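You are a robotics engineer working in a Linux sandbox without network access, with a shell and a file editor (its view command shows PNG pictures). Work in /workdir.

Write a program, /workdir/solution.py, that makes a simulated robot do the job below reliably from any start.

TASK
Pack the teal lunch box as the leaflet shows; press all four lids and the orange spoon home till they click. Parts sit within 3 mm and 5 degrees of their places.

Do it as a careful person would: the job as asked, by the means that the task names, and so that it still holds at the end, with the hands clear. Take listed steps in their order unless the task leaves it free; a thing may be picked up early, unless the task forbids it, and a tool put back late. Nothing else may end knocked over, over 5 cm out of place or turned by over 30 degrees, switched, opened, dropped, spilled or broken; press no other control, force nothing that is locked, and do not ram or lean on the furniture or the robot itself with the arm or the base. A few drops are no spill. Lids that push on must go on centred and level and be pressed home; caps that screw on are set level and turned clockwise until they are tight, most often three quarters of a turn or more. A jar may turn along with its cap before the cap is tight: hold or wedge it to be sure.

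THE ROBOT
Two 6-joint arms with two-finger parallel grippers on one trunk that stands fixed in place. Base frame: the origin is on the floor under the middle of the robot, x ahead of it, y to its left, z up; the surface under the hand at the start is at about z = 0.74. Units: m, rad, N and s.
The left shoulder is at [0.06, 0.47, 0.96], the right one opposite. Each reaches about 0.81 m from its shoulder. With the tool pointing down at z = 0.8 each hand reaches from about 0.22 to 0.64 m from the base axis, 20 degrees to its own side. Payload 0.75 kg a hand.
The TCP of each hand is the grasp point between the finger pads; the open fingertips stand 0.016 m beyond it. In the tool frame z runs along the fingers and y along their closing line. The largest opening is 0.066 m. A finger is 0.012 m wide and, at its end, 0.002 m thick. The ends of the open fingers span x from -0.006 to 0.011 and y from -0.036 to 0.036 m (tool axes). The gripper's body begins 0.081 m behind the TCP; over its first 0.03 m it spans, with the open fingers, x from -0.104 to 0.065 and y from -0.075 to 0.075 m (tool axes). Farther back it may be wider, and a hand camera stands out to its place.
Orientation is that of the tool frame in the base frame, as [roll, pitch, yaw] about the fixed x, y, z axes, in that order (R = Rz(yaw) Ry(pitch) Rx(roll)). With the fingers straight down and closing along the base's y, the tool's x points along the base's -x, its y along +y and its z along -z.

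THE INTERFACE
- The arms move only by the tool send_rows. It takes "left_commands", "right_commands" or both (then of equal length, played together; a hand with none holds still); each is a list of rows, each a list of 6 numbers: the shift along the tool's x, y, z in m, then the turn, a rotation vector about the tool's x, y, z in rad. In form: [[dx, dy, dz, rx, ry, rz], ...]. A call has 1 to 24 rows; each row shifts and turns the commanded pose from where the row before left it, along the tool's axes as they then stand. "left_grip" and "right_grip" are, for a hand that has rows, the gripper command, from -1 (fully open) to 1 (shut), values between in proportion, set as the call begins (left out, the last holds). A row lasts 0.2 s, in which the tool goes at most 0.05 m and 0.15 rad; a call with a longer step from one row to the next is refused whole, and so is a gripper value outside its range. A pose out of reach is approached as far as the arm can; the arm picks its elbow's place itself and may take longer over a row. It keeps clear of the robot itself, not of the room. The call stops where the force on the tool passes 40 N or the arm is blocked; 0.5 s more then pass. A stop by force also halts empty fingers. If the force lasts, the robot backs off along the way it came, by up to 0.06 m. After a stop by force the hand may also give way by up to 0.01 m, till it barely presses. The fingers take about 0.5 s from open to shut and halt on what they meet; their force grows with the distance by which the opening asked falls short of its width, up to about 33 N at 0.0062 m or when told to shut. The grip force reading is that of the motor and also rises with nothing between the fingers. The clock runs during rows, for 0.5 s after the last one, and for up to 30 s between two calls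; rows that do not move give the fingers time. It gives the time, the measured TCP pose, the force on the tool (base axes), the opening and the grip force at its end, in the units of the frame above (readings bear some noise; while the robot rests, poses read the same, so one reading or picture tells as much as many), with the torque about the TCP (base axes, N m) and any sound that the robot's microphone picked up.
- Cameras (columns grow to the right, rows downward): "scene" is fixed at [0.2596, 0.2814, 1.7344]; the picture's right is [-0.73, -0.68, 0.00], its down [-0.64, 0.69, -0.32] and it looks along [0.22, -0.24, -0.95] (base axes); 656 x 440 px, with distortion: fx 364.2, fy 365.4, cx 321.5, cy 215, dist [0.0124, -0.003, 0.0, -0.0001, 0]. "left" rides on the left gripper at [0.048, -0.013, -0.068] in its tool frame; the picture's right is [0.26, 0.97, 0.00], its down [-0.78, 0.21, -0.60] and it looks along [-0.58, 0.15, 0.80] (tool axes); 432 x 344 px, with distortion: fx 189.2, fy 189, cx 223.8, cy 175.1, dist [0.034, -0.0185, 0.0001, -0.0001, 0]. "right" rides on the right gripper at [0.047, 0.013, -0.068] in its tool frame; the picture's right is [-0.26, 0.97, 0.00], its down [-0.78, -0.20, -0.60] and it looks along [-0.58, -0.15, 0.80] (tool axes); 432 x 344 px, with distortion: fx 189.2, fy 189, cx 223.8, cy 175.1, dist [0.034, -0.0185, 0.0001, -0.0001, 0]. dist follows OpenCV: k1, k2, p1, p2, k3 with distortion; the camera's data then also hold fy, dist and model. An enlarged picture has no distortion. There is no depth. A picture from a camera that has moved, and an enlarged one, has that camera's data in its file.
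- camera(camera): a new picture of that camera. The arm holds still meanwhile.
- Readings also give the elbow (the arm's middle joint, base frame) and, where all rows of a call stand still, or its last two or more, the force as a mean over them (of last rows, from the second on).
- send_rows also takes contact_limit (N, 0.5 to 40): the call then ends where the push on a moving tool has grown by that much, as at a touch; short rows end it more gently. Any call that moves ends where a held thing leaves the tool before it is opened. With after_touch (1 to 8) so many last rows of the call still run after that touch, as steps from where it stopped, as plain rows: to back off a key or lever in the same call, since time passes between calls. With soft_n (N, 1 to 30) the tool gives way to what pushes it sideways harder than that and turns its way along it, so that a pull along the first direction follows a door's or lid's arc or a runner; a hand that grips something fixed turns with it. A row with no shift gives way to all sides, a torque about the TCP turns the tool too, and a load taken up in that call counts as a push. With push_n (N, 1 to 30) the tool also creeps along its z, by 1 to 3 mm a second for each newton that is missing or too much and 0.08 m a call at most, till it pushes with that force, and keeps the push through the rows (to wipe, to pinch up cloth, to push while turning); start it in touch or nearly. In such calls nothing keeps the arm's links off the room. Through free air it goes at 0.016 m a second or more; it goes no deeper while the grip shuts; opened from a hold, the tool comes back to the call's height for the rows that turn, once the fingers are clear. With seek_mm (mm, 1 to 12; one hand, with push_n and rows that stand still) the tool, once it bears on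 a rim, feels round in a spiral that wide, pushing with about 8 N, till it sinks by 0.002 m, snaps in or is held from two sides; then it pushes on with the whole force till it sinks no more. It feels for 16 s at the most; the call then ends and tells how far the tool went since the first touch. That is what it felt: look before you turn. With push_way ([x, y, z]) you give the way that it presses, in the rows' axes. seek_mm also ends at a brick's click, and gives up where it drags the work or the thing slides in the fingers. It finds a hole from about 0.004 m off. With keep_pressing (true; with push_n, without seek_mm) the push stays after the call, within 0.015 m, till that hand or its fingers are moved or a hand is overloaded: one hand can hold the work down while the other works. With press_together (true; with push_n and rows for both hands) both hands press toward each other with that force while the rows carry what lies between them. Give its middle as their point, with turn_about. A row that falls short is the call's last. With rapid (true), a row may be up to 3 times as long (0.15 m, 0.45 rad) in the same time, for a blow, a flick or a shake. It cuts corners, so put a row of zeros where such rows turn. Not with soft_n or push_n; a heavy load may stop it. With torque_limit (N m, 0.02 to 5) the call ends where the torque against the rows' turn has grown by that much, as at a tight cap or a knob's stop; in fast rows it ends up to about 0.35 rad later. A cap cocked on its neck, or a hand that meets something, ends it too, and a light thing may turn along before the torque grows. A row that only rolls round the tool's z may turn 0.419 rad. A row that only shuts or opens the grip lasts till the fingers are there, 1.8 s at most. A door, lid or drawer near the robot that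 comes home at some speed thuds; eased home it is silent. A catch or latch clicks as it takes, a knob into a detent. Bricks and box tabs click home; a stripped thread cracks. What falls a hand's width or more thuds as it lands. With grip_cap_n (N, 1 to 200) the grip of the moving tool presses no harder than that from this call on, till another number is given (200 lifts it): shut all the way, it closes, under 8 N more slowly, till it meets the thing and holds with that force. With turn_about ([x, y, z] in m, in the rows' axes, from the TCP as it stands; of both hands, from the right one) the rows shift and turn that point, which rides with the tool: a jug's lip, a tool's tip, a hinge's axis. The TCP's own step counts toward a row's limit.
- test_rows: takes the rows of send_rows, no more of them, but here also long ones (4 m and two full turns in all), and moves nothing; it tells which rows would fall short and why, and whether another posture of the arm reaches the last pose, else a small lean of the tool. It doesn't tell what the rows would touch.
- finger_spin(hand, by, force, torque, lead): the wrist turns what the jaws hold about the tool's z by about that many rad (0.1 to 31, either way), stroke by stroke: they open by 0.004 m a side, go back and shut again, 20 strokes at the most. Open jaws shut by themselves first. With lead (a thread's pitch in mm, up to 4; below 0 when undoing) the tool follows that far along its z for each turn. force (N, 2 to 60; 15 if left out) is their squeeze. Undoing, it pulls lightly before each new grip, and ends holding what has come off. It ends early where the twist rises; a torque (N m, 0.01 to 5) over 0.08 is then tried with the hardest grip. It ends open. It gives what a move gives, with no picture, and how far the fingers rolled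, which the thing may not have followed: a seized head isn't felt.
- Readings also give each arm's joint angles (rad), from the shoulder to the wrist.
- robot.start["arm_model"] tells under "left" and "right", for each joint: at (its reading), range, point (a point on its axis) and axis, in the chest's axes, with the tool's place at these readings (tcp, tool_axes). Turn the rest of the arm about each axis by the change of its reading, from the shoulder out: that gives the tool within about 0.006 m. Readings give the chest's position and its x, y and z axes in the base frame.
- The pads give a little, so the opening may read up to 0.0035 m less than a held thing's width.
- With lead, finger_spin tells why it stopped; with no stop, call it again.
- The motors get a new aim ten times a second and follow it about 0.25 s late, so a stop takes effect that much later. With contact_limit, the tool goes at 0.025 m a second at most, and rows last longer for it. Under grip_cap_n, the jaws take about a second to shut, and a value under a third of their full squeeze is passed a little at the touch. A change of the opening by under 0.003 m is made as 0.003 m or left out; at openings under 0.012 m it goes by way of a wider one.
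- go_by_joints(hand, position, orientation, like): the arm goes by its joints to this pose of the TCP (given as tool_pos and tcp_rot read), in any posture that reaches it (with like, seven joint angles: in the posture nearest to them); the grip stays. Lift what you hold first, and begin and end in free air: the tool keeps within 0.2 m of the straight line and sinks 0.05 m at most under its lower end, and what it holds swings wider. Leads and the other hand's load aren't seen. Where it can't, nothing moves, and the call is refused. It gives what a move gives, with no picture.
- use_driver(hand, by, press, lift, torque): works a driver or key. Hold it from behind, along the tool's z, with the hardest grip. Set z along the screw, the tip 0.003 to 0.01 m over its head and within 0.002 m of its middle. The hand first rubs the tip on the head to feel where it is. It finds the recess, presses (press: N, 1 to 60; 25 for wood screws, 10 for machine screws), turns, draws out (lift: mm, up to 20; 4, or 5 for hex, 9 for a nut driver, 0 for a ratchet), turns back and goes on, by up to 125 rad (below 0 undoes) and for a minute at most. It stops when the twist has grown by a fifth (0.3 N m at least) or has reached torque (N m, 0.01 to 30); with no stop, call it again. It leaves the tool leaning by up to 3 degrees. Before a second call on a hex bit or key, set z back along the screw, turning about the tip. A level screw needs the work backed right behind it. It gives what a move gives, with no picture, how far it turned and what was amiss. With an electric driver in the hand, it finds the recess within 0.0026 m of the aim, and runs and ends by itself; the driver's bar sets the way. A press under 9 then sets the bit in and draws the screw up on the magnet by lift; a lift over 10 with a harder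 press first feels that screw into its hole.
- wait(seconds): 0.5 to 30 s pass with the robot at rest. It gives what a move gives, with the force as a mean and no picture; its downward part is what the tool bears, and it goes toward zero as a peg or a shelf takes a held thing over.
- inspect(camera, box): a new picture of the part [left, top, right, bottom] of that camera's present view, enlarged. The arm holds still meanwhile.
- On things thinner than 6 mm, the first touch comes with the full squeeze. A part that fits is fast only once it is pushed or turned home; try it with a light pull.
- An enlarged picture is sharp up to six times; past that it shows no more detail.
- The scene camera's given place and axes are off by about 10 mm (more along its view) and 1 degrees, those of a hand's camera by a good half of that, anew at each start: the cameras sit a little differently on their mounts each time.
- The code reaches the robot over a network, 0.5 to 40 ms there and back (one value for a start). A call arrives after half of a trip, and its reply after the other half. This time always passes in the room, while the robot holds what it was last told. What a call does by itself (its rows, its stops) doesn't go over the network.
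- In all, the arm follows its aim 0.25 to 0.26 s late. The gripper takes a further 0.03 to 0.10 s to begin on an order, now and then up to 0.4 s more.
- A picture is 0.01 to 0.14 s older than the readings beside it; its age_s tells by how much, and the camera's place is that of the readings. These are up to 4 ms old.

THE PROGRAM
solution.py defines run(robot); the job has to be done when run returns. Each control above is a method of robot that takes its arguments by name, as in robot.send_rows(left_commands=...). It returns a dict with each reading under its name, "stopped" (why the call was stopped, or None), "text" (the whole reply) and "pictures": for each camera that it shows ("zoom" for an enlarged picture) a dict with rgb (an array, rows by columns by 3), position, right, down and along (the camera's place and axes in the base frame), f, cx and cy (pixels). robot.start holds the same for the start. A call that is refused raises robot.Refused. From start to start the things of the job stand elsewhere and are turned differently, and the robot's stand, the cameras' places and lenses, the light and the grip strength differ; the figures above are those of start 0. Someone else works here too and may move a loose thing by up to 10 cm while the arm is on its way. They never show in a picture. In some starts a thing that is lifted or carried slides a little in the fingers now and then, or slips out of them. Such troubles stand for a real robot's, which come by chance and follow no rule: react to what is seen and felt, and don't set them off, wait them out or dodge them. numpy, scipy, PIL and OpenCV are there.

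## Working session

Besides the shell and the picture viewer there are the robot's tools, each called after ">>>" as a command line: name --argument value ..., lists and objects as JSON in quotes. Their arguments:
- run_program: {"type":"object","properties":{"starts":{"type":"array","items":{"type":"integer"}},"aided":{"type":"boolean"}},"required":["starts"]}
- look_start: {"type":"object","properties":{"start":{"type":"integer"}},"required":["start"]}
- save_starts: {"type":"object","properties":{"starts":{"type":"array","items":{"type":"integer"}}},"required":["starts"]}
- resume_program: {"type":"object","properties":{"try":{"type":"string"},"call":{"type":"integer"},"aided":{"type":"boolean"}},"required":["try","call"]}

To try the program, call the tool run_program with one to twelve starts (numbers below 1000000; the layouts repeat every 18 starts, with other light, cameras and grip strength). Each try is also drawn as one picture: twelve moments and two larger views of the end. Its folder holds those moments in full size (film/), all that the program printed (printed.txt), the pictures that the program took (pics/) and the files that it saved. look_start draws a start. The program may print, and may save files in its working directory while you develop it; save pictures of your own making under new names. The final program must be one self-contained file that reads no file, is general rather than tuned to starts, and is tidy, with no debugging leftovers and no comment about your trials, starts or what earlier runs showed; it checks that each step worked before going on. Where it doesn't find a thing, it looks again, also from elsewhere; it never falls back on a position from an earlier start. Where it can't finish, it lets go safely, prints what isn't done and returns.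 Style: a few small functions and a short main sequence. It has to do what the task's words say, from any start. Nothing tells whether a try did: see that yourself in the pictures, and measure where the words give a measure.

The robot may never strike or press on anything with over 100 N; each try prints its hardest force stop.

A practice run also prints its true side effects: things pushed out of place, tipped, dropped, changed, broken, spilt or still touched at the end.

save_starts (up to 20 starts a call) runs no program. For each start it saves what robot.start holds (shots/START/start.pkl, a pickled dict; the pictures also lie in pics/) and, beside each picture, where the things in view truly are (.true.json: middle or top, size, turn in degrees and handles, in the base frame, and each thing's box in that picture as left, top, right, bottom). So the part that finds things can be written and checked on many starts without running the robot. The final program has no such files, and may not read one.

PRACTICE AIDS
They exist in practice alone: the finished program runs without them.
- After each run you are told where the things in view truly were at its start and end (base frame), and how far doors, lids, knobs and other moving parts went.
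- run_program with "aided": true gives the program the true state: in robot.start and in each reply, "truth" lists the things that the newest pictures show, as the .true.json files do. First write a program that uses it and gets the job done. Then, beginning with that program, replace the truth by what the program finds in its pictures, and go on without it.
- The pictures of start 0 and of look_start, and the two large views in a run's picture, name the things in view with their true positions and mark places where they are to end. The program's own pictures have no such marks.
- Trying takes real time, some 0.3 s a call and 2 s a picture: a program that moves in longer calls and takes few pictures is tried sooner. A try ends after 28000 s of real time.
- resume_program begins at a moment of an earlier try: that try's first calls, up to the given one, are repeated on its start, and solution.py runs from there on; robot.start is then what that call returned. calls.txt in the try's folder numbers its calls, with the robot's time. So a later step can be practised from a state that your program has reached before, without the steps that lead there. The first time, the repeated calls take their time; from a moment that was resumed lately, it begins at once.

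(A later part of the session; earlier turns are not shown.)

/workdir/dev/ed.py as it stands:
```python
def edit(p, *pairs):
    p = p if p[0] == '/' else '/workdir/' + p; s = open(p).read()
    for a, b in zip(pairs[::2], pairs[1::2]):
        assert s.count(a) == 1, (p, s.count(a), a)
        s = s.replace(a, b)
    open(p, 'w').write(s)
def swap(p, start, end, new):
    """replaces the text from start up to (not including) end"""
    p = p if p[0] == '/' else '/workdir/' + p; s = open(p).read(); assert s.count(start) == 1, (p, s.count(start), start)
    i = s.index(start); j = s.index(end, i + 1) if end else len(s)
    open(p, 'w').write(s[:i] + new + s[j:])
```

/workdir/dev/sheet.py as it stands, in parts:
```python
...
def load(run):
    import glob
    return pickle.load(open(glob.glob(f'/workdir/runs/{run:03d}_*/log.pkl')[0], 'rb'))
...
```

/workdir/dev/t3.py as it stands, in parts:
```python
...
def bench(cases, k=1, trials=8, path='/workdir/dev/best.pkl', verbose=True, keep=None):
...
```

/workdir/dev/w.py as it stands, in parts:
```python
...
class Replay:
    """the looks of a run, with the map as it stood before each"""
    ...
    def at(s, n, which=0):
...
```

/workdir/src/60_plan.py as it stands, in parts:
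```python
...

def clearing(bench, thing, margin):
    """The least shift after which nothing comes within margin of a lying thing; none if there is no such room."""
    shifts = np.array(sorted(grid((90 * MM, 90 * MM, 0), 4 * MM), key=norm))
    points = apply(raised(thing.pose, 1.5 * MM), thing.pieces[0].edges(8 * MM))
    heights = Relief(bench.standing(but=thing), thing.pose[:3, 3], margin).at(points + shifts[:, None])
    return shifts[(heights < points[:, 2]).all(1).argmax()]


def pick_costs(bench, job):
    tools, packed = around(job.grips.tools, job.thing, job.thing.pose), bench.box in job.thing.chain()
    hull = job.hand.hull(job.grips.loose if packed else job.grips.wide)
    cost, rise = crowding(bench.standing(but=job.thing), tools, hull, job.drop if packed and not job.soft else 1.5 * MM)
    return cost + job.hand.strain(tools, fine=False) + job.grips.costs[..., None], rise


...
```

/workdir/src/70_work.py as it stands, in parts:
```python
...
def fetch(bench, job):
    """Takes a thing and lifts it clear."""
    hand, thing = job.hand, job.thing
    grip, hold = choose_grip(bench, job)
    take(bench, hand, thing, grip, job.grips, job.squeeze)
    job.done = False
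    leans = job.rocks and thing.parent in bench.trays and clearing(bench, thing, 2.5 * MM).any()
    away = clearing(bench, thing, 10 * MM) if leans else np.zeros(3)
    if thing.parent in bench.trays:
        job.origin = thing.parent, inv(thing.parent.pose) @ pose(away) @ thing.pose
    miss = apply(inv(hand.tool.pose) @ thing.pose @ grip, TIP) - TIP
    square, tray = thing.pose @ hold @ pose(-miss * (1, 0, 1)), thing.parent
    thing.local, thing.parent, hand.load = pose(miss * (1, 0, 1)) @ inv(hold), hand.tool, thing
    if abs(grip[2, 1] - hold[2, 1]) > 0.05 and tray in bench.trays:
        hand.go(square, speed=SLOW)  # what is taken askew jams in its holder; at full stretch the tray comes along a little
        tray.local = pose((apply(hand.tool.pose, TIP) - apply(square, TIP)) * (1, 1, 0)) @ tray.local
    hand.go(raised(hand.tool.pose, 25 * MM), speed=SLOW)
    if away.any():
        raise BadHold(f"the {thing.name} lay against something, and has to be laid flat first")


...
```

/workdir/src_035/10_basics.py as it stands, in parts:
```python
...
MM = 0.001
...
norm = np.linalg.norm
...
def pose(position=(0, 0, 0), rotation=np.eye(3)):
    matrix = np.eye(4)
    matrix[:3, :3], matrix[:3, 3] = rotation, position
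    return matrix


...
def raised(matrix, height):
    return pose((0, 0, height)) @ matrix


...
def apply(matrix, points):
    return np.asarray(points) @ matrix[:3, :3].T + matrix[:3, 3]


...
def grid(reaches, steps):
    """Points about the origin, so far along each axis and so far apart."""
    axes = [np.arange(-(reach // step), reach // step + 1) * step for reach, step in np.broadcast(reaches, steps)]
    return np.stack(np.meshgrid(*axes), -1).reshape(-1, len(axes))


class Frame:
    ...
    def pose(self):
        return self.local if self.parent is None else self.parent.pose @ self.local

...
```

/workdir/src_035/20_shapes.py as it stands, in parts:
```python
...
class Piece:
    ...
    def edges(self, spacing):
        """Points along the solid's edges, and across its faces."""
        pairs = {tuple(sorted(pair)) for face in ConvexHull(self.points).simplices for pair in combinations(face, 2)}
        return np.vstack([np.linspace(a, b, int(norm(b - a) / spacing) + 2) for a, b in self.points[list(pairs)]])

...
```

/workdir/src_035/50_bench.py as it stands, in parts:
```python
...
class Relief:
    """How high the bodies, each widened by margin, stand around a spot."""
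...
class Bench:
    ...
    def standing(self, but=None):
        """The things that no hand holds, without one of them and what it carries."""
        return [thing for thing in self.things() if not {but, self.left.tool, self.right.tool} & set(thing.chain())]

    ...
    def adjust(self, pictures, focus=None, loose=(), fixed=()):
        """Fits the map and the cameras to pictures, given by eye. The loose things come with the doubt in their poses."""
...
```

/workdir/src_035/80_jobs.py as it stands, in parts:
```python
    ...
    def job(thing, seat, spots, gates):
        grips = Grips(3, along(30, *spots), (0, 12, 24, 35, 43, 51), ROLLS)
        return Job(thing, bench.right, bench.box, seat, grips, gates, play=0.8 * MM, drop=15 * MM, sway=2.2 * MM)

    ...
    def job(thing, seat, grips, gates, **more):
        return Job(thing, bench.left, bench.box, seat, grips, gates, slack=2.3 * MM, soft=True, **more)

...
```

```bash
cd /workdir && python3 - <<'EOF'
import pickle, glob, numpy as np
rows = []
for d in sorted(glob.glob('/workdir/runs/0[23]*/log.pkl')):
    name = d.split('/')[-2]; k = int(name.split('start')[1])
    if int(name[:3]) < 26: continue
    L = pickle.load(open(d, 'rb'))
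    T = L[0][2].get('truth') or []
    seq = []
    for e in L[:520]:
        b = sorted([(round(x['centre'][0], 3), round(x['centre'][1], 3), x['yaw'], x.get('tilt')) for x in e[2].get('truth') or [] if 'burr' in x['name']])
        if len(b) == 2 and e[3] != 'foil burrito' and (not seq or [x[3] for x in b] != [x[3] for x in seq[-1]]): seq.append(b)
    if seq and any(x[3] != 2 for b in seq for x in b): rows.append((k % 18, name, seq))
for r in sorted(rows): print(r)
EOF
ls runs/037_start98/*.jpg | head -3
```

```text
(0, '027_start0', [[(0.34, 0.288, -88.0, 0), (0.415, 0.291, -88.0, 0)]])
(0, '028_start18', [[(0.34, 0.288, -88.0, 0), (0.415, 0.291, -88.0, 0)], [(0.34, 0.288, -88.0, 2), (0.414, 0.291, -88.0, 2)]])
(0, '029_start18', [[(0.34, 0.288, -88.0, 0), (0.415, 0.291, -88.0, 0)]])
(0, '034_start54', [[(0.34, 0.288, -88.0, 0), (0.415, 0.291, -88.0, 0)], [(0.34, 0.288, -88.0, 2), (0.414, 0.291, -88.0, 2)]])
(0, '037_start90', [[(0.34, 0.288, -88.0, 0), (0.415, 0.291, -88.0, 0)], [(0.34, 0.288, -88.0, 2), (0.415, 0.291, -88.0, 2)]])
(1, '028_start37', [[(0.332, 0.303, -90.0, 0), (0.407, 0.304, -90.0, 0)], [(0.331, 0.303, -90.0, 2), (0.406, 0.304, -90.0, 2)]])
(1, '034_start55', [[(0.332, 0.303, -90.0, 0), (0.407, 0.304, -90.0, 0)], [(0.331, 0.303, -90.0, 2), (0.406, 0.304, -90.0, 2)]])
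(1, '035_start73', [[(0.332, 0.303, -90.0, 0), (0.407, 0.304, -90.0, 0)], [(0.331, 0.303, -90.0, 2), (0.406, 0.304, -90.0, 2)]])
(1, '036_start73', [[(0.332, 0.303, -90.0, 0), (0.407, 0.304, -90.0, 0)], [(0.331, 0.303, -90.0, 2), (0.406, 0.304, -90.0, 2)]])
(2, '028_start20', [[(0.325, 0.355, -90.0, 0), (0.4, 0.355, -90.0, 0)], [(0.324, 0.355, -90.0, 2), (0.399, 0.355, -90.0, 2)]])
(2, '034_start56', [[(0.325, 0.355, -90.0, 0), (0.4, 0.355, -90.0, 0)], [(0.324, 0.355, -90.0, 2), (0.399, 0.355, -90.0, 2)]])
(2, '037_start92', [[(0.325, 0.355, -90.0, 0), (0.4, 0.355, -90.0, 0)], [(0.324, 0.355, -90.0, 2), (0.399, 0.355, -90.0, 2)]])
(5, '028_start23', [[(0.388, 0.301, -74.0, 0), (0.45, 0.305, -90.0, 0)], [(0.388, 0.301, -74.0, 2), (0.449, 0.305, -90.0, 2)]])
(5, '029_start23', [[(0.388, 0.301, -74.0, 0), (0.45, 0.305, -90.0, 0)]])
(5, '034_start59', [[(0.388, 0.301, -74.0, 0), (0.45, 0.305, -90.0, 0)], [(0.388, 0.301, -74.0, 2), (0.449, 0.305, -90.0, 2)]])
(5, '037_start95', [[(0.388, 0.301, -74.0, 0), (0.45, 0.305, -90.0, 0)], [(0.389, 0.301, -74.0, 2), (0.449, 0.305, -90.0, 2)]])
(8, '026_start116', [[(0.352, 0.363, -135.0, 11), (0.439, 0.416, 98.0, 2)]])
(8, '034_start62', [[(0.352, 0.363, -135.0, 11), (0.439, 0.416, 98.0, 2)]])
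(8, '035_start80', [[(0.352, 0.363, -135.0, 11), (0.439, 0.416, 98.0, 2)]])
(8, '037_start98', [[(0.352, 0.363, -135.0, 11), (0.439, 0.416, 98.0, 2)]])
(9, '026_start117', [[(0.316, 0.274, -126.0, 0), (0.409, 0.3, -91.0, 0)], [(0.317, 0.274, -126.0, 2), (0.408, 0.3, -91.0, 2)]])
(9, '029_start117', [[(0.316, 0.274, -126.0, 0), (0.409, 0.3, -91.0, 0)]])
(9, '035_start81', [[(0.316, 0.274, -126.0, 0), (0.409, 0.3, -91.0, 0)], [(0.317, 0.274, -126.0, 2), (0.408, 0.3, -91.0, 2)]])
(9, '037_start99', [[(0.316, 0.274, -126.0, 0), (0.409, 0.3, -91.0, 0)], [(0.317, 0.274, -126.0, 2), (0.408, 0.3, -91.0, 2)]])
(10, '028_start28', [[(0.316, 0.277, -86.0, 0), (0.391, 0.283, -86.0, 0)], [(0.316, 0.277, -86.0, 2), (0.391, 0.283, -86.0, 2)]])
(10, '034_start64', [[(0.316, 0.277, -85.0, 0), (0.391, 0.283, -85.0, 0)], [(0.316, 0.277, -85.0, 2), (0.391, 0.283, -85.0, 2)]])
(10, '037_start100', [[(0.316, 0.277, -86.0, 0), (0.391, 0.283, -86.0, 0)], [(0.316, 0.277, -86.0, 2), (0.391, 0.283, -86.0, 2)]])
(11, '026_start119', [[(0.325, 0.305, -90.0, 0), (0.4, 0.305, -90.0, 0)], [(0.324, 0.305, -90.0, 2), (0.399, 0.305, -90.0, 2)]])
(11, '028_start119', [[(0.325, 0.305, -90.0, 0), (0.4, 0.305, -90.0, 0)], [(0.324, 0.305, -90.0, 2), (0.399, 0.305, -90.0, 2)]])
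(11, '035_start83', [[(0.325, 0.305, -90.0, 0), (0.4, 0.305, -90.0, 0)], [(0.324, 0.305, -90.0, 2), (0.399, 0.305, -90.0, 2)]])
(12, '026_start120', [[(0.312, 0.321, 120.0, 0), (0.424, 0.341, -83.0, 0)], [(0.313, 0.321, 120.0, 2), (0.425, 0.341, -83.0, 2)]])
(12, '035_start84', [[(0.312, 0.321, 120.0, 0), (0.425, 0.341, -83.0, 0)], [(0.313, 0.321, 120.0, 2), (0.425, 0.341, -83.0, 2)]])
(12, '037_start102', [[(0.312, 0.321, 120.0, 0), (0.425, 0.341, -83.0, 0)], [(0.313, 0.321, 120.0, 2), (0.425, 0.341, -83.0, 2)]])
(13, '028_start31', [[(0.396, 0.402, -92.0, 0), (0.471, 0.399, -92.0, 0)], [(0.396, 0.402, -92.0, 2), (0.471, 0.399, -92.0, 2)]])
(13, '034_start67', [[(0.396, 0.402, -92.0, 0), (0.471, 0.399, -92.0, 0)], [(0.396, 0.402, -92.0, 2), (0.471, 0.399, -92.0, 2)]])
(13, '037_start103', [[(0.396, 0.402, -92.0, 0), (0.471, 0.399, -92.0, 0)], [(0.396, 0.402, -92.0, 2), (0.471, 0.399, -92.0, 2)]])
(16, '026_start106', [[(0.347, 0.44, -89.0, 0), (0.422, 0.441, -89.0, 0)]])
(16, '028_start106', [[(0.347, 0.44, -89.0, 0), (0.422, 0.441, -89.0, 0)], [(0.346, 0.44, -89.0, 2), (0.421, 0.441, -89.0, 2)]])
(16, '028_start34', [[(0.347, 0.44, -89.0, 0), (0.422, 0.441, -89.0, 0)], [(0.346, 0.44, -89.0, 2), (0.421, 0.441, -89.0, 2)]])
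(16, '029_start106', [[(0.347, 0.44, -89.0, 0), (0.422, 0.441, -89.0, 0)]])
(16, '029_start34', [[(0.347, 0.44, -89.0, 0), (0.422, 0.441, -89.0, 0)]])
(16, '030_start34', [[(0.347, 0.44, -89.0, 0), (0.422, 0.441, -89.0, 0)]])
(16, '033_start34', [[(0.347, 0.44, -89.0, 0), (0.422, 0.441, -89.0, 0)]])
(16, '033_start52', [[(0.347, 0.44, -89.0, 0), (0.422, 0.441, -89.0, 0)]])
(16, '034_start70', [[(0.347, 0.44, -89.0, 0), (0.422, 0.441, -89.0, 0)], [(0.346, 0.44, -89.0, 2), (0.421, 0.441, -89.0, 2)]])
(16, '035_start88', [[(0.347, 0.44, -89.0, 0), (0.422, 0.441, -89.0, 0)], [(0.346, 0.44, -89.0, 2), (0.421, 0.441, -89.0, 2)]])
(16, '036_start88', [[(0.347, 0.44, -89.0, 0), (0.422, 0.441, -89.0, 0)], [(0.346, 0.44, -89.0, 2), (0.421, 0.441, -89.0, 2)]])
(17, '026_start107', [[(0.329, 0.39, -179.0, 0), (0.419, 0.35, -100.0, 0)], [(0.329, 0.389, -179.0, 2), (0.42, 0.35, -100.0, 2)]])
(17, '034_start71', [[(0.329, 0.39, -179.0, 0), (0.419, 0.35, -100.0, 0)], [(0.329, 0.389, -179.0, 2), (0.42, 0.35, -100.0, 2)]])
runs/037_start98/v0008s.jpg
runs/037_start98/v0011l.jpg
runs/037_start98/v0014r.jpg
```

```bash
cd /workdir && ls runs/037_start98/v04[56]* runs/037_start98/v05[0]*; ./show 037_start98 2 463l 466l 501l 504l
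```

```text
runs/037_start98/v0459l.jpg
runs/037_start98/v0459r.jpg
runs/037_start98/v0463l.jpg
runs/037_start98/v0466l.jpg
runs/037_start98/v0501l.jpg
runs/037_start98/v0504l.jpg
```

View /workdir/pics/a.png

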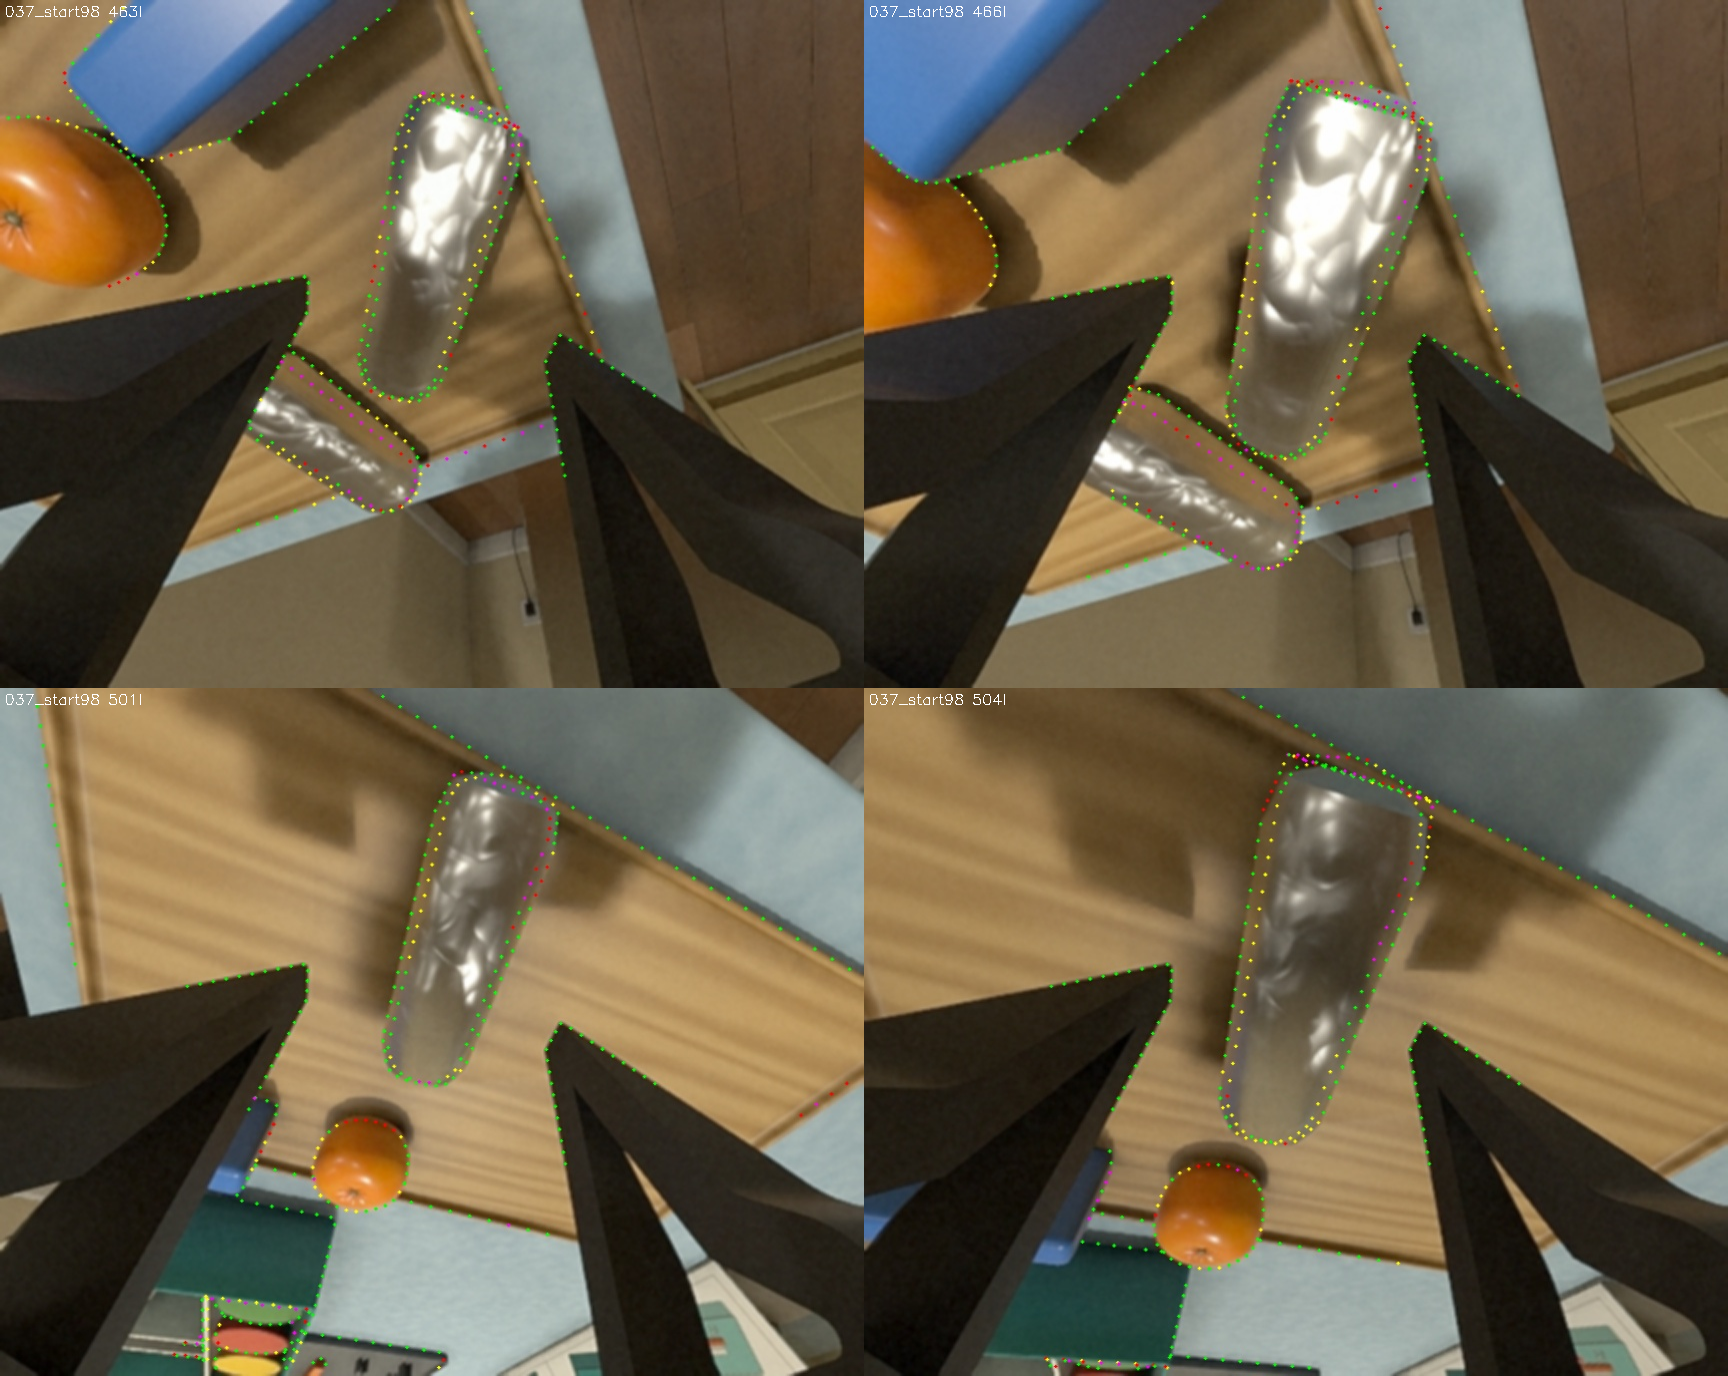

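```bash
cd /workdir && cat dev/w.py; cat p
```

```text
# offline helpers on top of the real sources
import sys, glob, pickle, time, json, os
sys.path.insert(0, '/workdir/dev')
from sheet import load, pic, mosaic, sheet
for f in sorted(glob.glob('/workdir/src/*.py')): exec(compile(open(f).read(), f, 'exec'))
exec(open('/workdir/dev/rec.py').read().replace("open('log.txt', 'w')", "sys.stdout").replace('def run(', 'def run_('))
def given(p): return pose(p['position'], Rotation.from_matrix(np.array([p['right'], p['down'], p['along']]).T).as_matrix())
draw = overlay
def ms(M): return ' '.join(f'{short(b.name)}:{m.share:.2f}/{m.count}' for b, m in M.items() if m.count)
def eul(m): return f'{apply(m, TIP) / MM} {Rotation.from_matrix(m[:3, :3] @ about_y(np.pi)).as_euler("yxz") / DEG}'
def true_bench(s):
    """a bench with the map filled from the truth of a saved start"""
    class F: start = pickle.load(open(f'/workdir/shots/{s}/start.pkl', 'rb'))
    tr = json.load(open(glob.glob(f'/workdir/shots/{s}/pics/*scene.true.json')[0])); tr = tr if isinstance(tr, list) else tr.get('things', tr)
    b = Bench(F); jobs = list_jobs(b); tr = list(tr)
    for t in b.kit[:]:
        x = next(x for x in tr if x['name'] == t.name); tr.remove(x)
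        t.local = flat(*x['centre'][:2], TABLE + .004 * (t is not b.box), x['yaw'] * DEG); t.found = True
    tray = b.add('tray', tray_shape(268, 'dark'), 180); tray.local = jobs[0].thing.local @ at(0, -83, -4)
    board = b.add('board', tray_shape(228, 'wood'), 180)
    pots = np.mean([j.thing.pose[:3, 3] for j in jobs[3:6]], 0); P = sorted((j.thing.pose[:2, 3] for j in jobs[3:6]), key=lambda p: p[1]); y = np.arctan2(*(P[2] - P[0])[::-1]) + np.pi
    board.local = flat(*pots[:2], TABLE, y) @ at(0, -133)
    for t, w, i in ((tray, 268, -1), (board, 228, 1)):
        t.found = True; u = b.add('surroundings', surroundings_shape(w, i)); u.parent, u.found = t, True
    b.trays = [board, tray]
    return b, jobs
class Replay:
    """the looks of a run, with the map as it stood before each"""
    def __init__(s, run):
        s.L = pickle.load(open(f'/workdir/runs/{run}/log.pkl', 'rb')); s.S = pickle.load(open(f'/workdir/runs/{run}/states.pkl', 'rb'))
    def at(s, n, which=0):
        global TAP
        e = [x for x in s.S if x[0] == n][which]; st = e[-1]
        class F: start = s.L[0][2]
        b = Bench(F); jobs = list_jobs(b)
        for nm in st['names'][len(b.kit):]:
            if nm == 'surroundings': b.add(nm, surroundings_shape(*((228, 1) if b.kit[-1].name == 'board' else (268, -1))))
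            else: b.add(nm, tray_shape(*((228, 'wood') if nm == 'board' else (268, 'dark'))), 180)
        fr = b.kit + [f for h in (*b.hands, b.overhead) for f in (h.tool, h.camera)]; b.overhead.doubt = st.get('over', 1); b.trays = [t for t in b.kit if t.name in ('board', 'tray')]
        for h, d in zip(b.hands, st['hands']):
            h.__dict__.update(d); h.load = b.kit[d['load']] if d['load'] is not None else None; h.read = h.forward(h.q); h.forearm.local = d.get('arm', h.forearm.local)
            for f, w in zip(h.fingers, (1, -1)): f.local = pose((0, w * h.width / 2, 0))
        for f, (l, p, fo) in zip(fr, st['frames']): f.local, f.parent, f.found = l, fr[p] if p is not None else None, fo
        P = {}
        for side in e[2]:
            h = getattr(b, side.replace('scene', 'overhead')); r = [x[2] for x in s.L[:n] if x[0] == 'inspect' and x[1]['camera'] == side][-1]; P[h] = Picture(r['pictures']['zoom'], h.camera)
        class T: truth = ([x[2]['truth'] for x in s.L[:n] if x[2].get('truth')] or [[]])[-1]; log = []; time = 0
        TAP = T
        focus = b.kit[e[3]] if len(e) > 5 and e[3] is not None else None
        return b, jobs, P, focus, {b.kit[k]: v for k, v in e[-2].items()}
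def views(b, P, k=2): return [overlay(p, b.things() + h.fingers, b.scene(), k) for h, p in P.items()]
def save(ims, cols=2):
    w = min(864, 1728 // cols); ims = [cv2.resize(i, (w, w * 688 // 864), interpolation=cv2.INTER_AREA) for i in ims]
    while len(ims) % cols: ims.append(ims[0] * 0)
    cv2.imwrite('/workdir/pics/a.png', np.vstack([np.hstack(ims[i:i + cols]) for i in range(0, len(ims), cols)])[..., ::-1])
def track(run, lo, hi, side, spot=TIP, frame=None):
    """the read pose after each call, against the first, in the box's axes"""
    R = Replay(run); n = max(x[0] for x in R.S if x[0] <= lo); b = R.at(n, -1)[0]; h = getattr(b, side); A = b.box.pose[:3, :3]; first = None
    if h.load is not None and spot is TIP: spot = apply(h.load.local, h.load.middle)
    for i in range(lo - 1, hi):
        nm, kw, r, _ = R.L[i]
        if side + '_tool_pos' not in r: continue
        Arm.note(h, r); m = h.read @ pose(spot)
        if first is None: first = m; q0 = h.q
        o = offset(first, m); print(i + 1, nm[:4], len(kw.get(side + '_commands', [])), o[:3] @ A / MM, o[3:] @ A / DEG, 'dq', np.round((h.q - q0) * 1000).astype(int), 'F', np.array(r[side + '_force']) @ A, round(r[side + '_grip_width'] / MM, 1), r.get('heard') or '')
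def follow(run, lo, hi, side, name, near=None):
    """the true pose of a thing in the box after each call, beside the read fingertips"""
    L = pickle.load(open(f'/workdir/runs/{run}/log.pkl', 'rb')); first = None; box = None
    for i in range(hi):
        nm, kw, r, _ = L[i]; T = r.get('truth') or []
        box = next((x for x in T if x['name'] == 'teal lunch box'), box)
        if i < lo - 1 or nm != 'send_rows': continue
        B = flat(*box['centre'][:2], TABLE, box['yaw'] * DEG); A = B[:3, :3]
        tip = apply(pose(r[side + '_tool_pos'], Rotation.from_euler('xyz', r[side + '_tcp_rot']).as_matrix()), TIP)
        if first is None: first = tip
        c = sorted((x for x in T if x['name'] == name), key=lambda x: norm(tip[:2] - x['centre'][:2]))[:1]
        print(i + 1, len(kw.get(side + '_commands', [])), 'tip', (tip - first) @ A / MM, 'w %.1f' % (r[side + '_grip_width'] / MM), 'F', np.array(r[side + '_force']) @ A, *[f"thing {apply(inv(B), x['centre']) / MM} {x['yaw'] - box['yaw']:.0f} t{x.get('tilt')}" for x in c], 'box', box['centre'][:2])
def joints(run, lo, hi, side):
    """commanded and read joints, call by call"""
    R = Replay(run); e = max((x for x in R.S if x[0] <= lo), key=lambda x: x[0]); n = e[0]; b = R.at(n, -1)[0]; h = getattr(b, side); cmd = h.command; q0 = h.q; print('trim', (h.trim * 1000).round().astype(int).tolist(), 'q', q0)
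    for i in range(n, hi):
        nm, kw, r, _ = R.L[i]
        if side + '_commands' not in kw: continue
        for row in kw[side + '_commands']: cmd = cmd @ pose(row[:3], turn(row[3:]))
        Arm.note(h, r)
        if i >= lo - 1: print(i + 1, len(kw[side + '_commands']), 'aim', np.round((h.solve(cmd) - q0) * 1000).astype(int), 'q', np.round((h.q - q0) * 1000).astype(int), 'aim-q', np.round((h.solve(cmd) - h.q) * 1000).astype(int), apply(h.read, TIP) / MM)
#!/bin/bash
# runs python from stdin with dev/v.py loaded; removes the old picture first
cd /workdir; rm -f pics/a.png; { echo "import sys; sys.path.insert(0,'/workdir/dev')"; cat; } > /tmp/a$$.py; OMP_NUM_THREADS=1 python3 /tmp/a$$.py; rm /tmp/a$$.py
```

```bash
cd /workdir && ./p <<'EOF'
from w import *
out = []
for d in sorted(glob.glob('/workdir/runs/03[4-7]*/log.pkl')):
    run = d.split('/')[-2]; R = Replay(run); L = R.L
    for g, (n, kw, r, tag) in enumerate(L):
        if tag == 'foil burrito' and kw.get('left_grip') == 1:
            n = max(x[0] for x in R.S if x[0] <= g); b, jobs, P, focus, loose = R.at(n, -1)
            if focus is None or focus.name != 'foil burrito' or focus.parent not in b.trays: continue
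            b.adjust(P, focus)
            t = focus; T = min((x for x in L[g - 1][2].get('truth') or [] if x['name'] == tag), key=lambda x: norm(t.pose[:2, 3] - x['centre'][:2]), default={})
            m = next((m for m in (0.5, 1.5, 2.5, 3.5, 4.5, 5.5, 6.5, 8, 10) if clearing(b, t, m * MM).any()), 99)
            if m < 99 or T.get('tilt', 2) > 3: out.append((int(run.split('start')[1]) % 18, run, g, m, T.get('tilt'), T.get('centre')))
for o in sorted(out): print(*o)
EOF
```

```text
6 035_start78 520 1.5 2 [0.302, 0.302, 0.762]
8 034_start62 484 0.5 11 [0.352, 0.363, 0.762]
8 034_start62 559 0.5 2 [0.439, 0.416, 0.762]
8 035_start80 472 0.5 11 [0.352, 0.363, 0.762]
8 037_start98 469 0.5 11 [0.352, 0.363, 0.762]
8 037_start98 506 0.5 2 [0.439, 0.416, 0.762]
9 035_start81 461 0.5 2 [0.317, 0.274, 0.762]
9 037_start99 519 1.5 2 [0.317, 0.274, 0.762]
12 035_start84 511 1.5 2 [0.313, 0.321, 0.762]
12 037_start102 506 1.5 2 [0.313, 0.321, 0.762]
15 035_start87 511 0.5 2 [0.279, 0.266, 0.762]
15 035_start87 557 10 2 [0.292, 0.259, 0.762]
15 037_start105 486 0.5 2 [0.279, 0.266, 0.762]
17 034_start71 461 0.5 2 [0.329, 0.389, 0.762]
17 034_start71 568 1.5 2 [0.42, 0.35, 0.762]
```

```bash
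cd /workdir && ./p <<'EOF'
from w import *
def clearing2(bench, thing, margin, reach):
    shifts = np.array(sorted(grid((reach * MM, reach * MM, 0), 4 * MM), key=norm))
    points = apply(raised(thing.pose, 1.5 * MM), thing.pieces[0].edges(8 * MM))
    heights = Relief(bench.standing(but=thing), thing.pose[:3, 3], margin).at(points + shifts[:, None])
    return shifts[(heights < points[:, 2]).all(1).argmax()]
for run, g in (('034_start62', 484), ('035_start80', 472), ('037_start98', 469), ('037_start98', 506), ('034_start71', 461), ('035_start78', 520), ('037_start105', 486)):
    R = Replay(run); n = max(x[0] for x in R.S if x[0] <= g); b, jobs, P, t, loose = R.at(n, -1); b.adjust(P, t)
    t0 = time.time()
    print(run, len(t.pieces[0].edges(8 * MM)), [(m, r, (clearing2(b, t, m * MM, r)[:2] / MM).round().tolist()) for m, r in ((10, 90), (10, 160), (8, 90), (6, 90))], time.time() - t0)
EOF
./lg 034_start62 480 560 -q | cut -c1-150
```

```text
034_start62 2368 [(10, 90, [16.0, 0.0]), (10, 160, [16.0, 0.0]), (8, 90, [12.0, 0.0]), (6, 90, [12.0, 0.0])] 1.728233814239502
035_start80 2368 [(10, 90, [0.0, 0.0]), (10, 160, [-100.0, 0.0]), (8, 90, [12.0, 0.0]), (6, 90, [12.0, 0.0])] 1.4479026794433594
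037_start98 2368 [(10, 90, [0.0, 0.0]), (10, 160, [-100.0, 0.0]), (8, 90, [12.0, 0.0]), (6, 90, [12.0, 0.0])] 1.234994888305664
037_start98 2368 [(10, 90, [0.0, -16.0]), (10, 160, [0.0, -16.0]), (8, 90, [0.0, -16.0]), (6, 90, [0.0, -12.0])] 1.1721091270446777
034_start71 2368 [(10, 90, [12.0, -12.0]), (10, 160, [12.0, -12.0]), (8, 90, [12.0, -8.0]), (6, 90, [8.0, -12.0])] 1.1906843185424805
035_start78 2368 [(10, 90, [12.0, 0.0]), (10, 160, [12.0, 0.0]), (8, 90, [8.0, 0.0]), (6, 90, [8.0, 0.0])] 0.9428317546844482
037_start105 2368 [(10, 90, [12.0, 0.0]), (10, 160, [12.0, 0.0]), (8, 90, [12.0, 0.0]), (6, 90, [8.0, 0.0])] 1.3362438678741455
484 lower True [-0.2 0.3 -0.1 -0.2 -0.3 -1]
486 TROUBLE foil burrito: the foil burrito lay against something, and has to be laid flat first
487 put_back foil burrito
508 lower True [0.8 0 0.4 0.4 -0.1 0.1]
513 choose_stand -> (array([382, 72]), -87, None) cpu 0.6
513 fetch foil burrito
513 choose_grip -> ('[0 0 18] [0 0 0]', '.] [0 0 0]') cpu 0
522 lower True [-1 0.9 -0.1 -0.2 -0.3 0]
549 END foil burrito [1 0 0] done true [-52.9 -54.3 -7] yaw 180 tilt [2, 2] map-true [0.6 -0.2 0.4]
549 choose_stand -> (array([383, 72.7]), -87, None) cpu 0.7
549 fetch foil burrito
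549 choose_grip -> ('[0 0 18] [0 0 0]', '.] [0 0 0]') cpu 0.1
559 lower True [1.5 -0.6 0.4 -0.3 -0.5 -0.3]
```

```bash
cd /workdir && ./p <<'EOF'
from ed import *
swap('/workdir/src/60_plan.py', 'def clearing(', 'def pick_costs(', '''def clearing(bench, thing):
    """A short shift that gives room to a thing that lies against something; none if it lies free."""
    shifts = np.array(sorted(grid((44 * MM, 44 * MM, 0), 4 * MM), key=norm))
    points = apply(raised(thing.pose, 1.5 * MM), thing.pieces[0].edges(8 * MM))
    reliefs = [Relief(bench.standing(but=thing), thing.pose[:3, 3], margin * MM) for margin in (2.5, 6, 8, 10)]
    room = sum((relief.at(points + shifts[:, None]) < points[:, 2]).all(1) for relief in reliefs)
    return shifts[0 if room[0] else room.argmax()]


''')
edit('/workdir/src/70_work.py', '''    leans = job.rocks and thing.parent in bench.trays and clearing(bench, thing, 2.5 * MM).any()
    away = clearing(bench, thing, 10 * MM) if leans else np.zeros(3)
''', '''    away = clearing(bench, thing) if job.rocks and thing.parent in bench.trays else np.zeros(3)
''')
from w import *
for run, g in (('034_start62', 484), ('035_start80', 472), ('037_start98', 469), ('037_start98', 506), ('034_start71', 461), ('035_start78', 520), ('037_start105', 486), ('035_start87', 557)):
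    R = Replay(run); n = max(x[0] for x in R.S if x[0] <= g); b, jobs, P, t, loose = R.at(n, -1); b.adjust(P, t)
    print(run, clearing(b, t) / MM)
EOF
./lg 037_start94 625 800 | cut -c1-200
```

```text
034_start62 [16.  0. -0.]
035_start80 [12.  0. -0.]
037_start98 [12.  0. -0.]
037_start98 [  0. -16.  -0.]
034_start71 [ 12. -12.  -0.]
035_start78 [12.  0. -0.]
037_start105 [12.  0. -0.]
035_start87 [ 0.  0. -0.]
627 look l [0.4 0.1 0.2 0 -0.1 0] r [-0.1 -0.1 -0.2 0 0 0] tealunbox:.84/159 man:.73/124
627  in box [76.8 -31.8 61 2.7 -2.9 -29.9] tilt [2] map-true [-0.1 -0.5 -0.4]
632 lower True [0.8 -0.4 0.5 0.7 -0.3 -0.1]
634 look l [0.2 -1.2 0.5 0.5 0.5 0] r [0 -0.1 0 0 -0.1 0] tealunbox:.75/95 man:.52/91
634  in box [76.4 -32.3 13.4 -0.3 1.2 -30.1] tilt [2] map-true [-0.2 -1.2 0]
642 look l [0.3 1.1 -0.7 -0.5 -0.4 -0.1] r [0.1 -0.1 -0.1 0 0.1 0] tealunbox:.82/161 man:.77/124
642  in box [75.7 -31.9 59.1 3 -3.2 -29.3] tilt [3] map-true [-0.4 -0.9 -0.4]
647 lower True [0.8 -0.1 0.3 -0.2 -0.5 0.2]
649 look l [-0.1 -1.1 0.7 0.5 0.4 0] r [0 -0.1 -0.1 0 -0.1 0] tealunbox:.74/100 man:.56/98
649  in box [76.4 -32.4 13.3 0.1 0.2 -29.8] tilt [1] map-true [-0.5 -1.3 0.9]
649 SLID [0.6 0.1 -0.1 0.1 11.8 0]
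649 look l [0.2 -0.4 0.1 0.1 0 0] r [-0.2 0.2 -0.1 0.1 0 0.1] tealunbox:.76/100 man:.61/98
649  in box [75.4 -32.1 13.9 3.3 12.1 -29.9] tilt [1] map-true [1.9 -3 1.1]
649 TROUBLE mandarin: the mandarin has slid in the fingers
650 deliver mandarin
650 TROUBLE mandarin: its place can't be reached as it is held
651 put_back mandarin
651 deliver mandarin
651 choose_seat -> (-120, np.float64(0)) cpu 0
655 look l [0.7 1 1.6 -0.1 0 0.1] r [0 0.3 0.1 -0.1 0.1 0] tealunbox:.83/141 man:.63/93
655  in box [-202.2 109.5 40.6 -0.4 -1.1 -14.7] tilt [12] map-true [-1.7 1.7 -0.8]
655 choose_seat -> (-120, np.float64(0)) cpu 0
659 look l [-0.6 -0.6 0.2 0.1 0.3 0.1] r [0.1 0.6 0.3 -0.1 0.1 0] tealunbox:.87/142 man:.60/94
659  in box [-193.9 108.1 26.1 0.1 -0.6 -15.4] tilt [10] map-true [-1.2 1 0.7]
659 SLID [-2.3 0.2 1.9 0.1 -7.1 -0.1]
659 look l [-0.1 0 -0.1 0 0.1 0] r [0 0.2 0 0 0 0] tealunbox:.86/142 man:.71/95
659  in box [-190.9 107.5 25.1 -1.3 -8.2 -15.3] tilt [10] map-true [-0.7 1.1 -0.5]
659 TROUBLE mandarin: the mandarin has slid in the fingers
660 put_back mandarin
660 deliver mandarin
660 choose_seat -> (-105, np.float64(0)) cpu 0
664 look l [-1.2 -1 -0.8 0.2 -0.3 -0.2] r [0 0 0 0 0 0] tealunbox:.84/118 man:.60/94
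664  in box [-193.3 106.4 40.3 0.4 0.6 0.1] tilt [2] map-true [0.4 2.1 -1.1]
664 choose_seat -> (-105, np.float64(0)) cpu 0
668 look l [0 0.1 0 0 0 0] r [0 0.1 0.1 -0.1 0 0] tealunbox:.83/119 man:.61/95
668  in box [-193.4 107.5 26.1 0.2 -0.3 -0.5] tilt [2] map-true [-0.5 1.3 -1.3]
679 look l [0.1 0.2 0 0 0 0] r [-0.1 0 0.1 0 0 0] tealunbox:.83/116 man:.62/95
679  in box [-194.6 108.7 24.8 2.1 -1 0.6] tilt [3] map-true [0.1 1.4 -1.6]
681 lower True [0.4 0.4 1.2 0.1 0.1 0]
683 look l [-0.1 -0.5 -0.5 0.1 -0.1 0.1] r [0 0.2 0.1 0 0 0] tealunbox:.83/118 man:.66/84
683  in box [-193 108.5 6.1 0 -0.2 0.3] tilt [2] map-true [0.7 1.2 -1.3]
686 choose_stand -> (array([323.8, 119.5]), -78, None) cpu 0.5
686 fetch mandarin
686 choose_grip -> ('[0 0 15] [-12 0 0]', '[-12 0 0]') cpu 0.1
690 look l [0.2 -0.1 3.8 0.2 -0.1 -0.4] tealunbox:.57/25 man:.81/48
694 look l [0.2 1.1 -0.5 0 0.1 0] tealunbox:.79/25 man:.85/61
696 lower True [-0.8 -0.6 -0.2 -0.2 -0.1 0.1]
697 grip l 0 -> 47.2 4.7
698 deliver mandarin
698 choose_seat -> (-30, np.float64(4.5)) cpu 0
702 look l [-0.1 0.9 -0.7 -0.2 0 -0.2] r [-0.2 -0.3 0.3 0.1 0 0] tealunbox:.77/202 man:.73/125
702  in box [77.6 -37.1 88 0.1 -0.4 -31.1] tilt [1] map-true [-0.4 -0.6 -0.4]
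702 choose_seat -> (-30, np.float64(6.5)) cpu 0
706 look l [0.2 -0.3 -0.9 -0.3 -0.1 -0.1] r [0 0 -0.1 0 0 0.1] tealunbox:.83/158 man:.74/125
706  in box [75.1 -32.6 58.9 1 -0.1 -30.4] tilt [1] map-true [-0.8 -1 -0.5]
710 look l [0.3 0.1 0.1 0 0 0] r [-0.1 0 -0.2 0 0 0] tealunbox:.83/159 man:.74/124
710  in box [76.9 -31.7 61.2 2.9 -2.8 -30] tilt [3] map-true [0.1 -0.5 -0.2]
715 lower True [-0.4 -0.1 -0.1 0.4 -0.2 -0.1]
717 look l [-0.1 -1.4 0 0.4 0.3 0.1] r [0 -0.1 -0.1 0 -0.1 0] tealunbox:.70/94 man:.54/93
717  in box [76 -33.4 12.2 -0.2 0.8 -30] tilt [1] map-true [0.5 -1.6 -0.2]
722 look l [0.3 1.1 -0.1 -0.4 -0.3 -0.1] r [0 -0.1 -0.3 0 0 0] tealunbox:.81/162 man:.76/124
722  in box [74.6 -30.4 60.1 3.1 -2.4 -30.1] tilt [4] map-true [-0.5 -0.7 -0.3]
727 look l [0.1 0 0 -0.1 0 0] r [-0.1 -0.1 -0.1 0 0 0] tealunbox:.83/161 man:.74/123
727  in box [77 -31.6 60.7 2.6 -2.8 -30.1] tilt [4] map-true [-0.1 -1.3 0.3]
732 lower True [0.3 -0.1 0.8 0.6 -0.2 -0.4]
734 look l [-0.2 -0.7 1 0.7 0.4 0.1] r [0 -0.1 -0.1 0 -0.1 0] tealunbox:.78/101 man:.57/105
734  in box [75.5 -32.8 14.2 -0.2 1.2 -30.4] tilt [1] map-true [0.1 -1 0.8]
734 SLID [-0.9 0.2 1 0 6.5 0]
734 look l [0.1 -0.1 0.1 0 0 0.1] r [-0.2 0.1 -0.1 0.1 0 0] tealunbox:.76/102 man:.66/103
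734  in box [75.8 -33 14.1 1.6 7.8 -30.4] tilt [1] map-true [2.2 -2.3 0.5]
734 TROUBLE mandarin: the mandarin has slid in the fingers
735 deliver mandarin
735 TROUBLE mandarin: its place can't be reached as it is held
736 put_back mandarin
736 deliver mandarin
736 choose_seat -> (-15, np.float64(0)) cpu 0
740 look l [-0.7 0.1 -0.2 -0.2 0.2 0.1] r [0 0.3 0.1 -0.1 0 0] tealunbox:.81/143 man:.71/98
740  in box [-195.6 110.2 39.9 -0.5 -1.8 -15] tilt [8] map-true [-0.4 2.6 -1.5]
740 choose_seat -> (-15, np.float64(0)) cpu 0
744 look l [-0.5 -0.6 -0.2 0.1 0.2 0] r [0 0.3 0.1 0 0 0] tealunbox:.82/144 man:.67/96
744  in box [-191.8 110.1 25.7 0 -0.9 -15.3] tilt [6] map-true [-0.5 2.3 -0.7]
748 look l [-0.1 0.1 -0.2 0 0.1 0.1] r [-0.1 0.2 0.2 0 0 0] tealunbox:.83/143 man:.69/95
748  in box [-191.4 111.7 25 1.9 -1.2 -14.9] tilt [6] map-true [-0.4 2.3 -1.4]
750 lower True [-0.1 1 0.3 -0.5 0.2 -0.2]
752 look l [-0.4 -0.9 0.1 0.1 0.1 0] r [0.1 0.3 0 0 0 0] tealunbox:.84/142 man:.72/86
752  in box [-191 110.4 5.8 -0.4 -0.8 -15.2] tilt [5] map-true [0.2 1.7 -0.6]
755 choose_stand -> (array([323.8, 120]), -78, None) cpu 0.5
755 fetch mandarin
755 choose_grip -> ('[0 0 15] [-12 0 0]', '[-12 0 0]') cpu 0.1
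760 look l [-0.2 0.2 -0.4 0.1 -0.2 0.1] man:.85/50
763 look l [-0.1 0.3 -0.7 0.3 -0.2 0.1] man:.71/61
766 lower True [0 1 0.5 0.1 -0.7 0]
767 grip l 0 -> 47.2 4.5
768 deliver mandarin
768 choose_seat -> (-15, np.float64(6.3)) cpu 0
773 look l [0.4 -0.1 0 0.2 0.3 0] r [-0.1 -0.2 0.1 0.1 0 0] tealunbox:.81/204 man:.83/119
773  in box [75.6 -33.6 87.7 -0.4 -0.8 -15.1] tilt [1] map-true [0 0.4 0.2]
773 choose_seat -> (-30, np.float64(4.3)) cpu 0
778 look l [0 -0.3 -0.8 -0.6 -0.4 -0.2] r [0.1 0 -0.2 0 0 0] tealunbox:.85/158 man:.81/123
778  in box [73.7 -33.6 59.8 0.3 -0.7 -30.3] tilt [2] map-true [-0.9 -0.1 -0.7]
784 look l [0.1 0.3 -0.2 -0.1 0 0.1] r [-0.1 -0.1 0 0 0 0] tealunbox:.83/162 man:.84/124
784  in box [76.3 -31.4 60.6 3 -2.8 -29.6] tilt [3] map-true [-0.6 -0.3 -0.9]
790 lower True [0.4 -0.1 0.1 0.7 -0.4 0.1]
792 look l [0 -0.9 0.5 0.7 0.5 0.1] r [-0.1 -0.1 0.1 0 0 0] tealunbox:.68/92 man:.61/88
792  in box [75.7 -32.6 10.7 -0.2 1.4 -29.8] tilt [3] map-true [-0.4 0.5 0.3]
798 look l [0.1 0.5 -0.4 -0.5 -0.4 -0.1] r [-0.1 -0.1 -0.1 0 0 0] tealunbox:.72/177 man:.79/86
```

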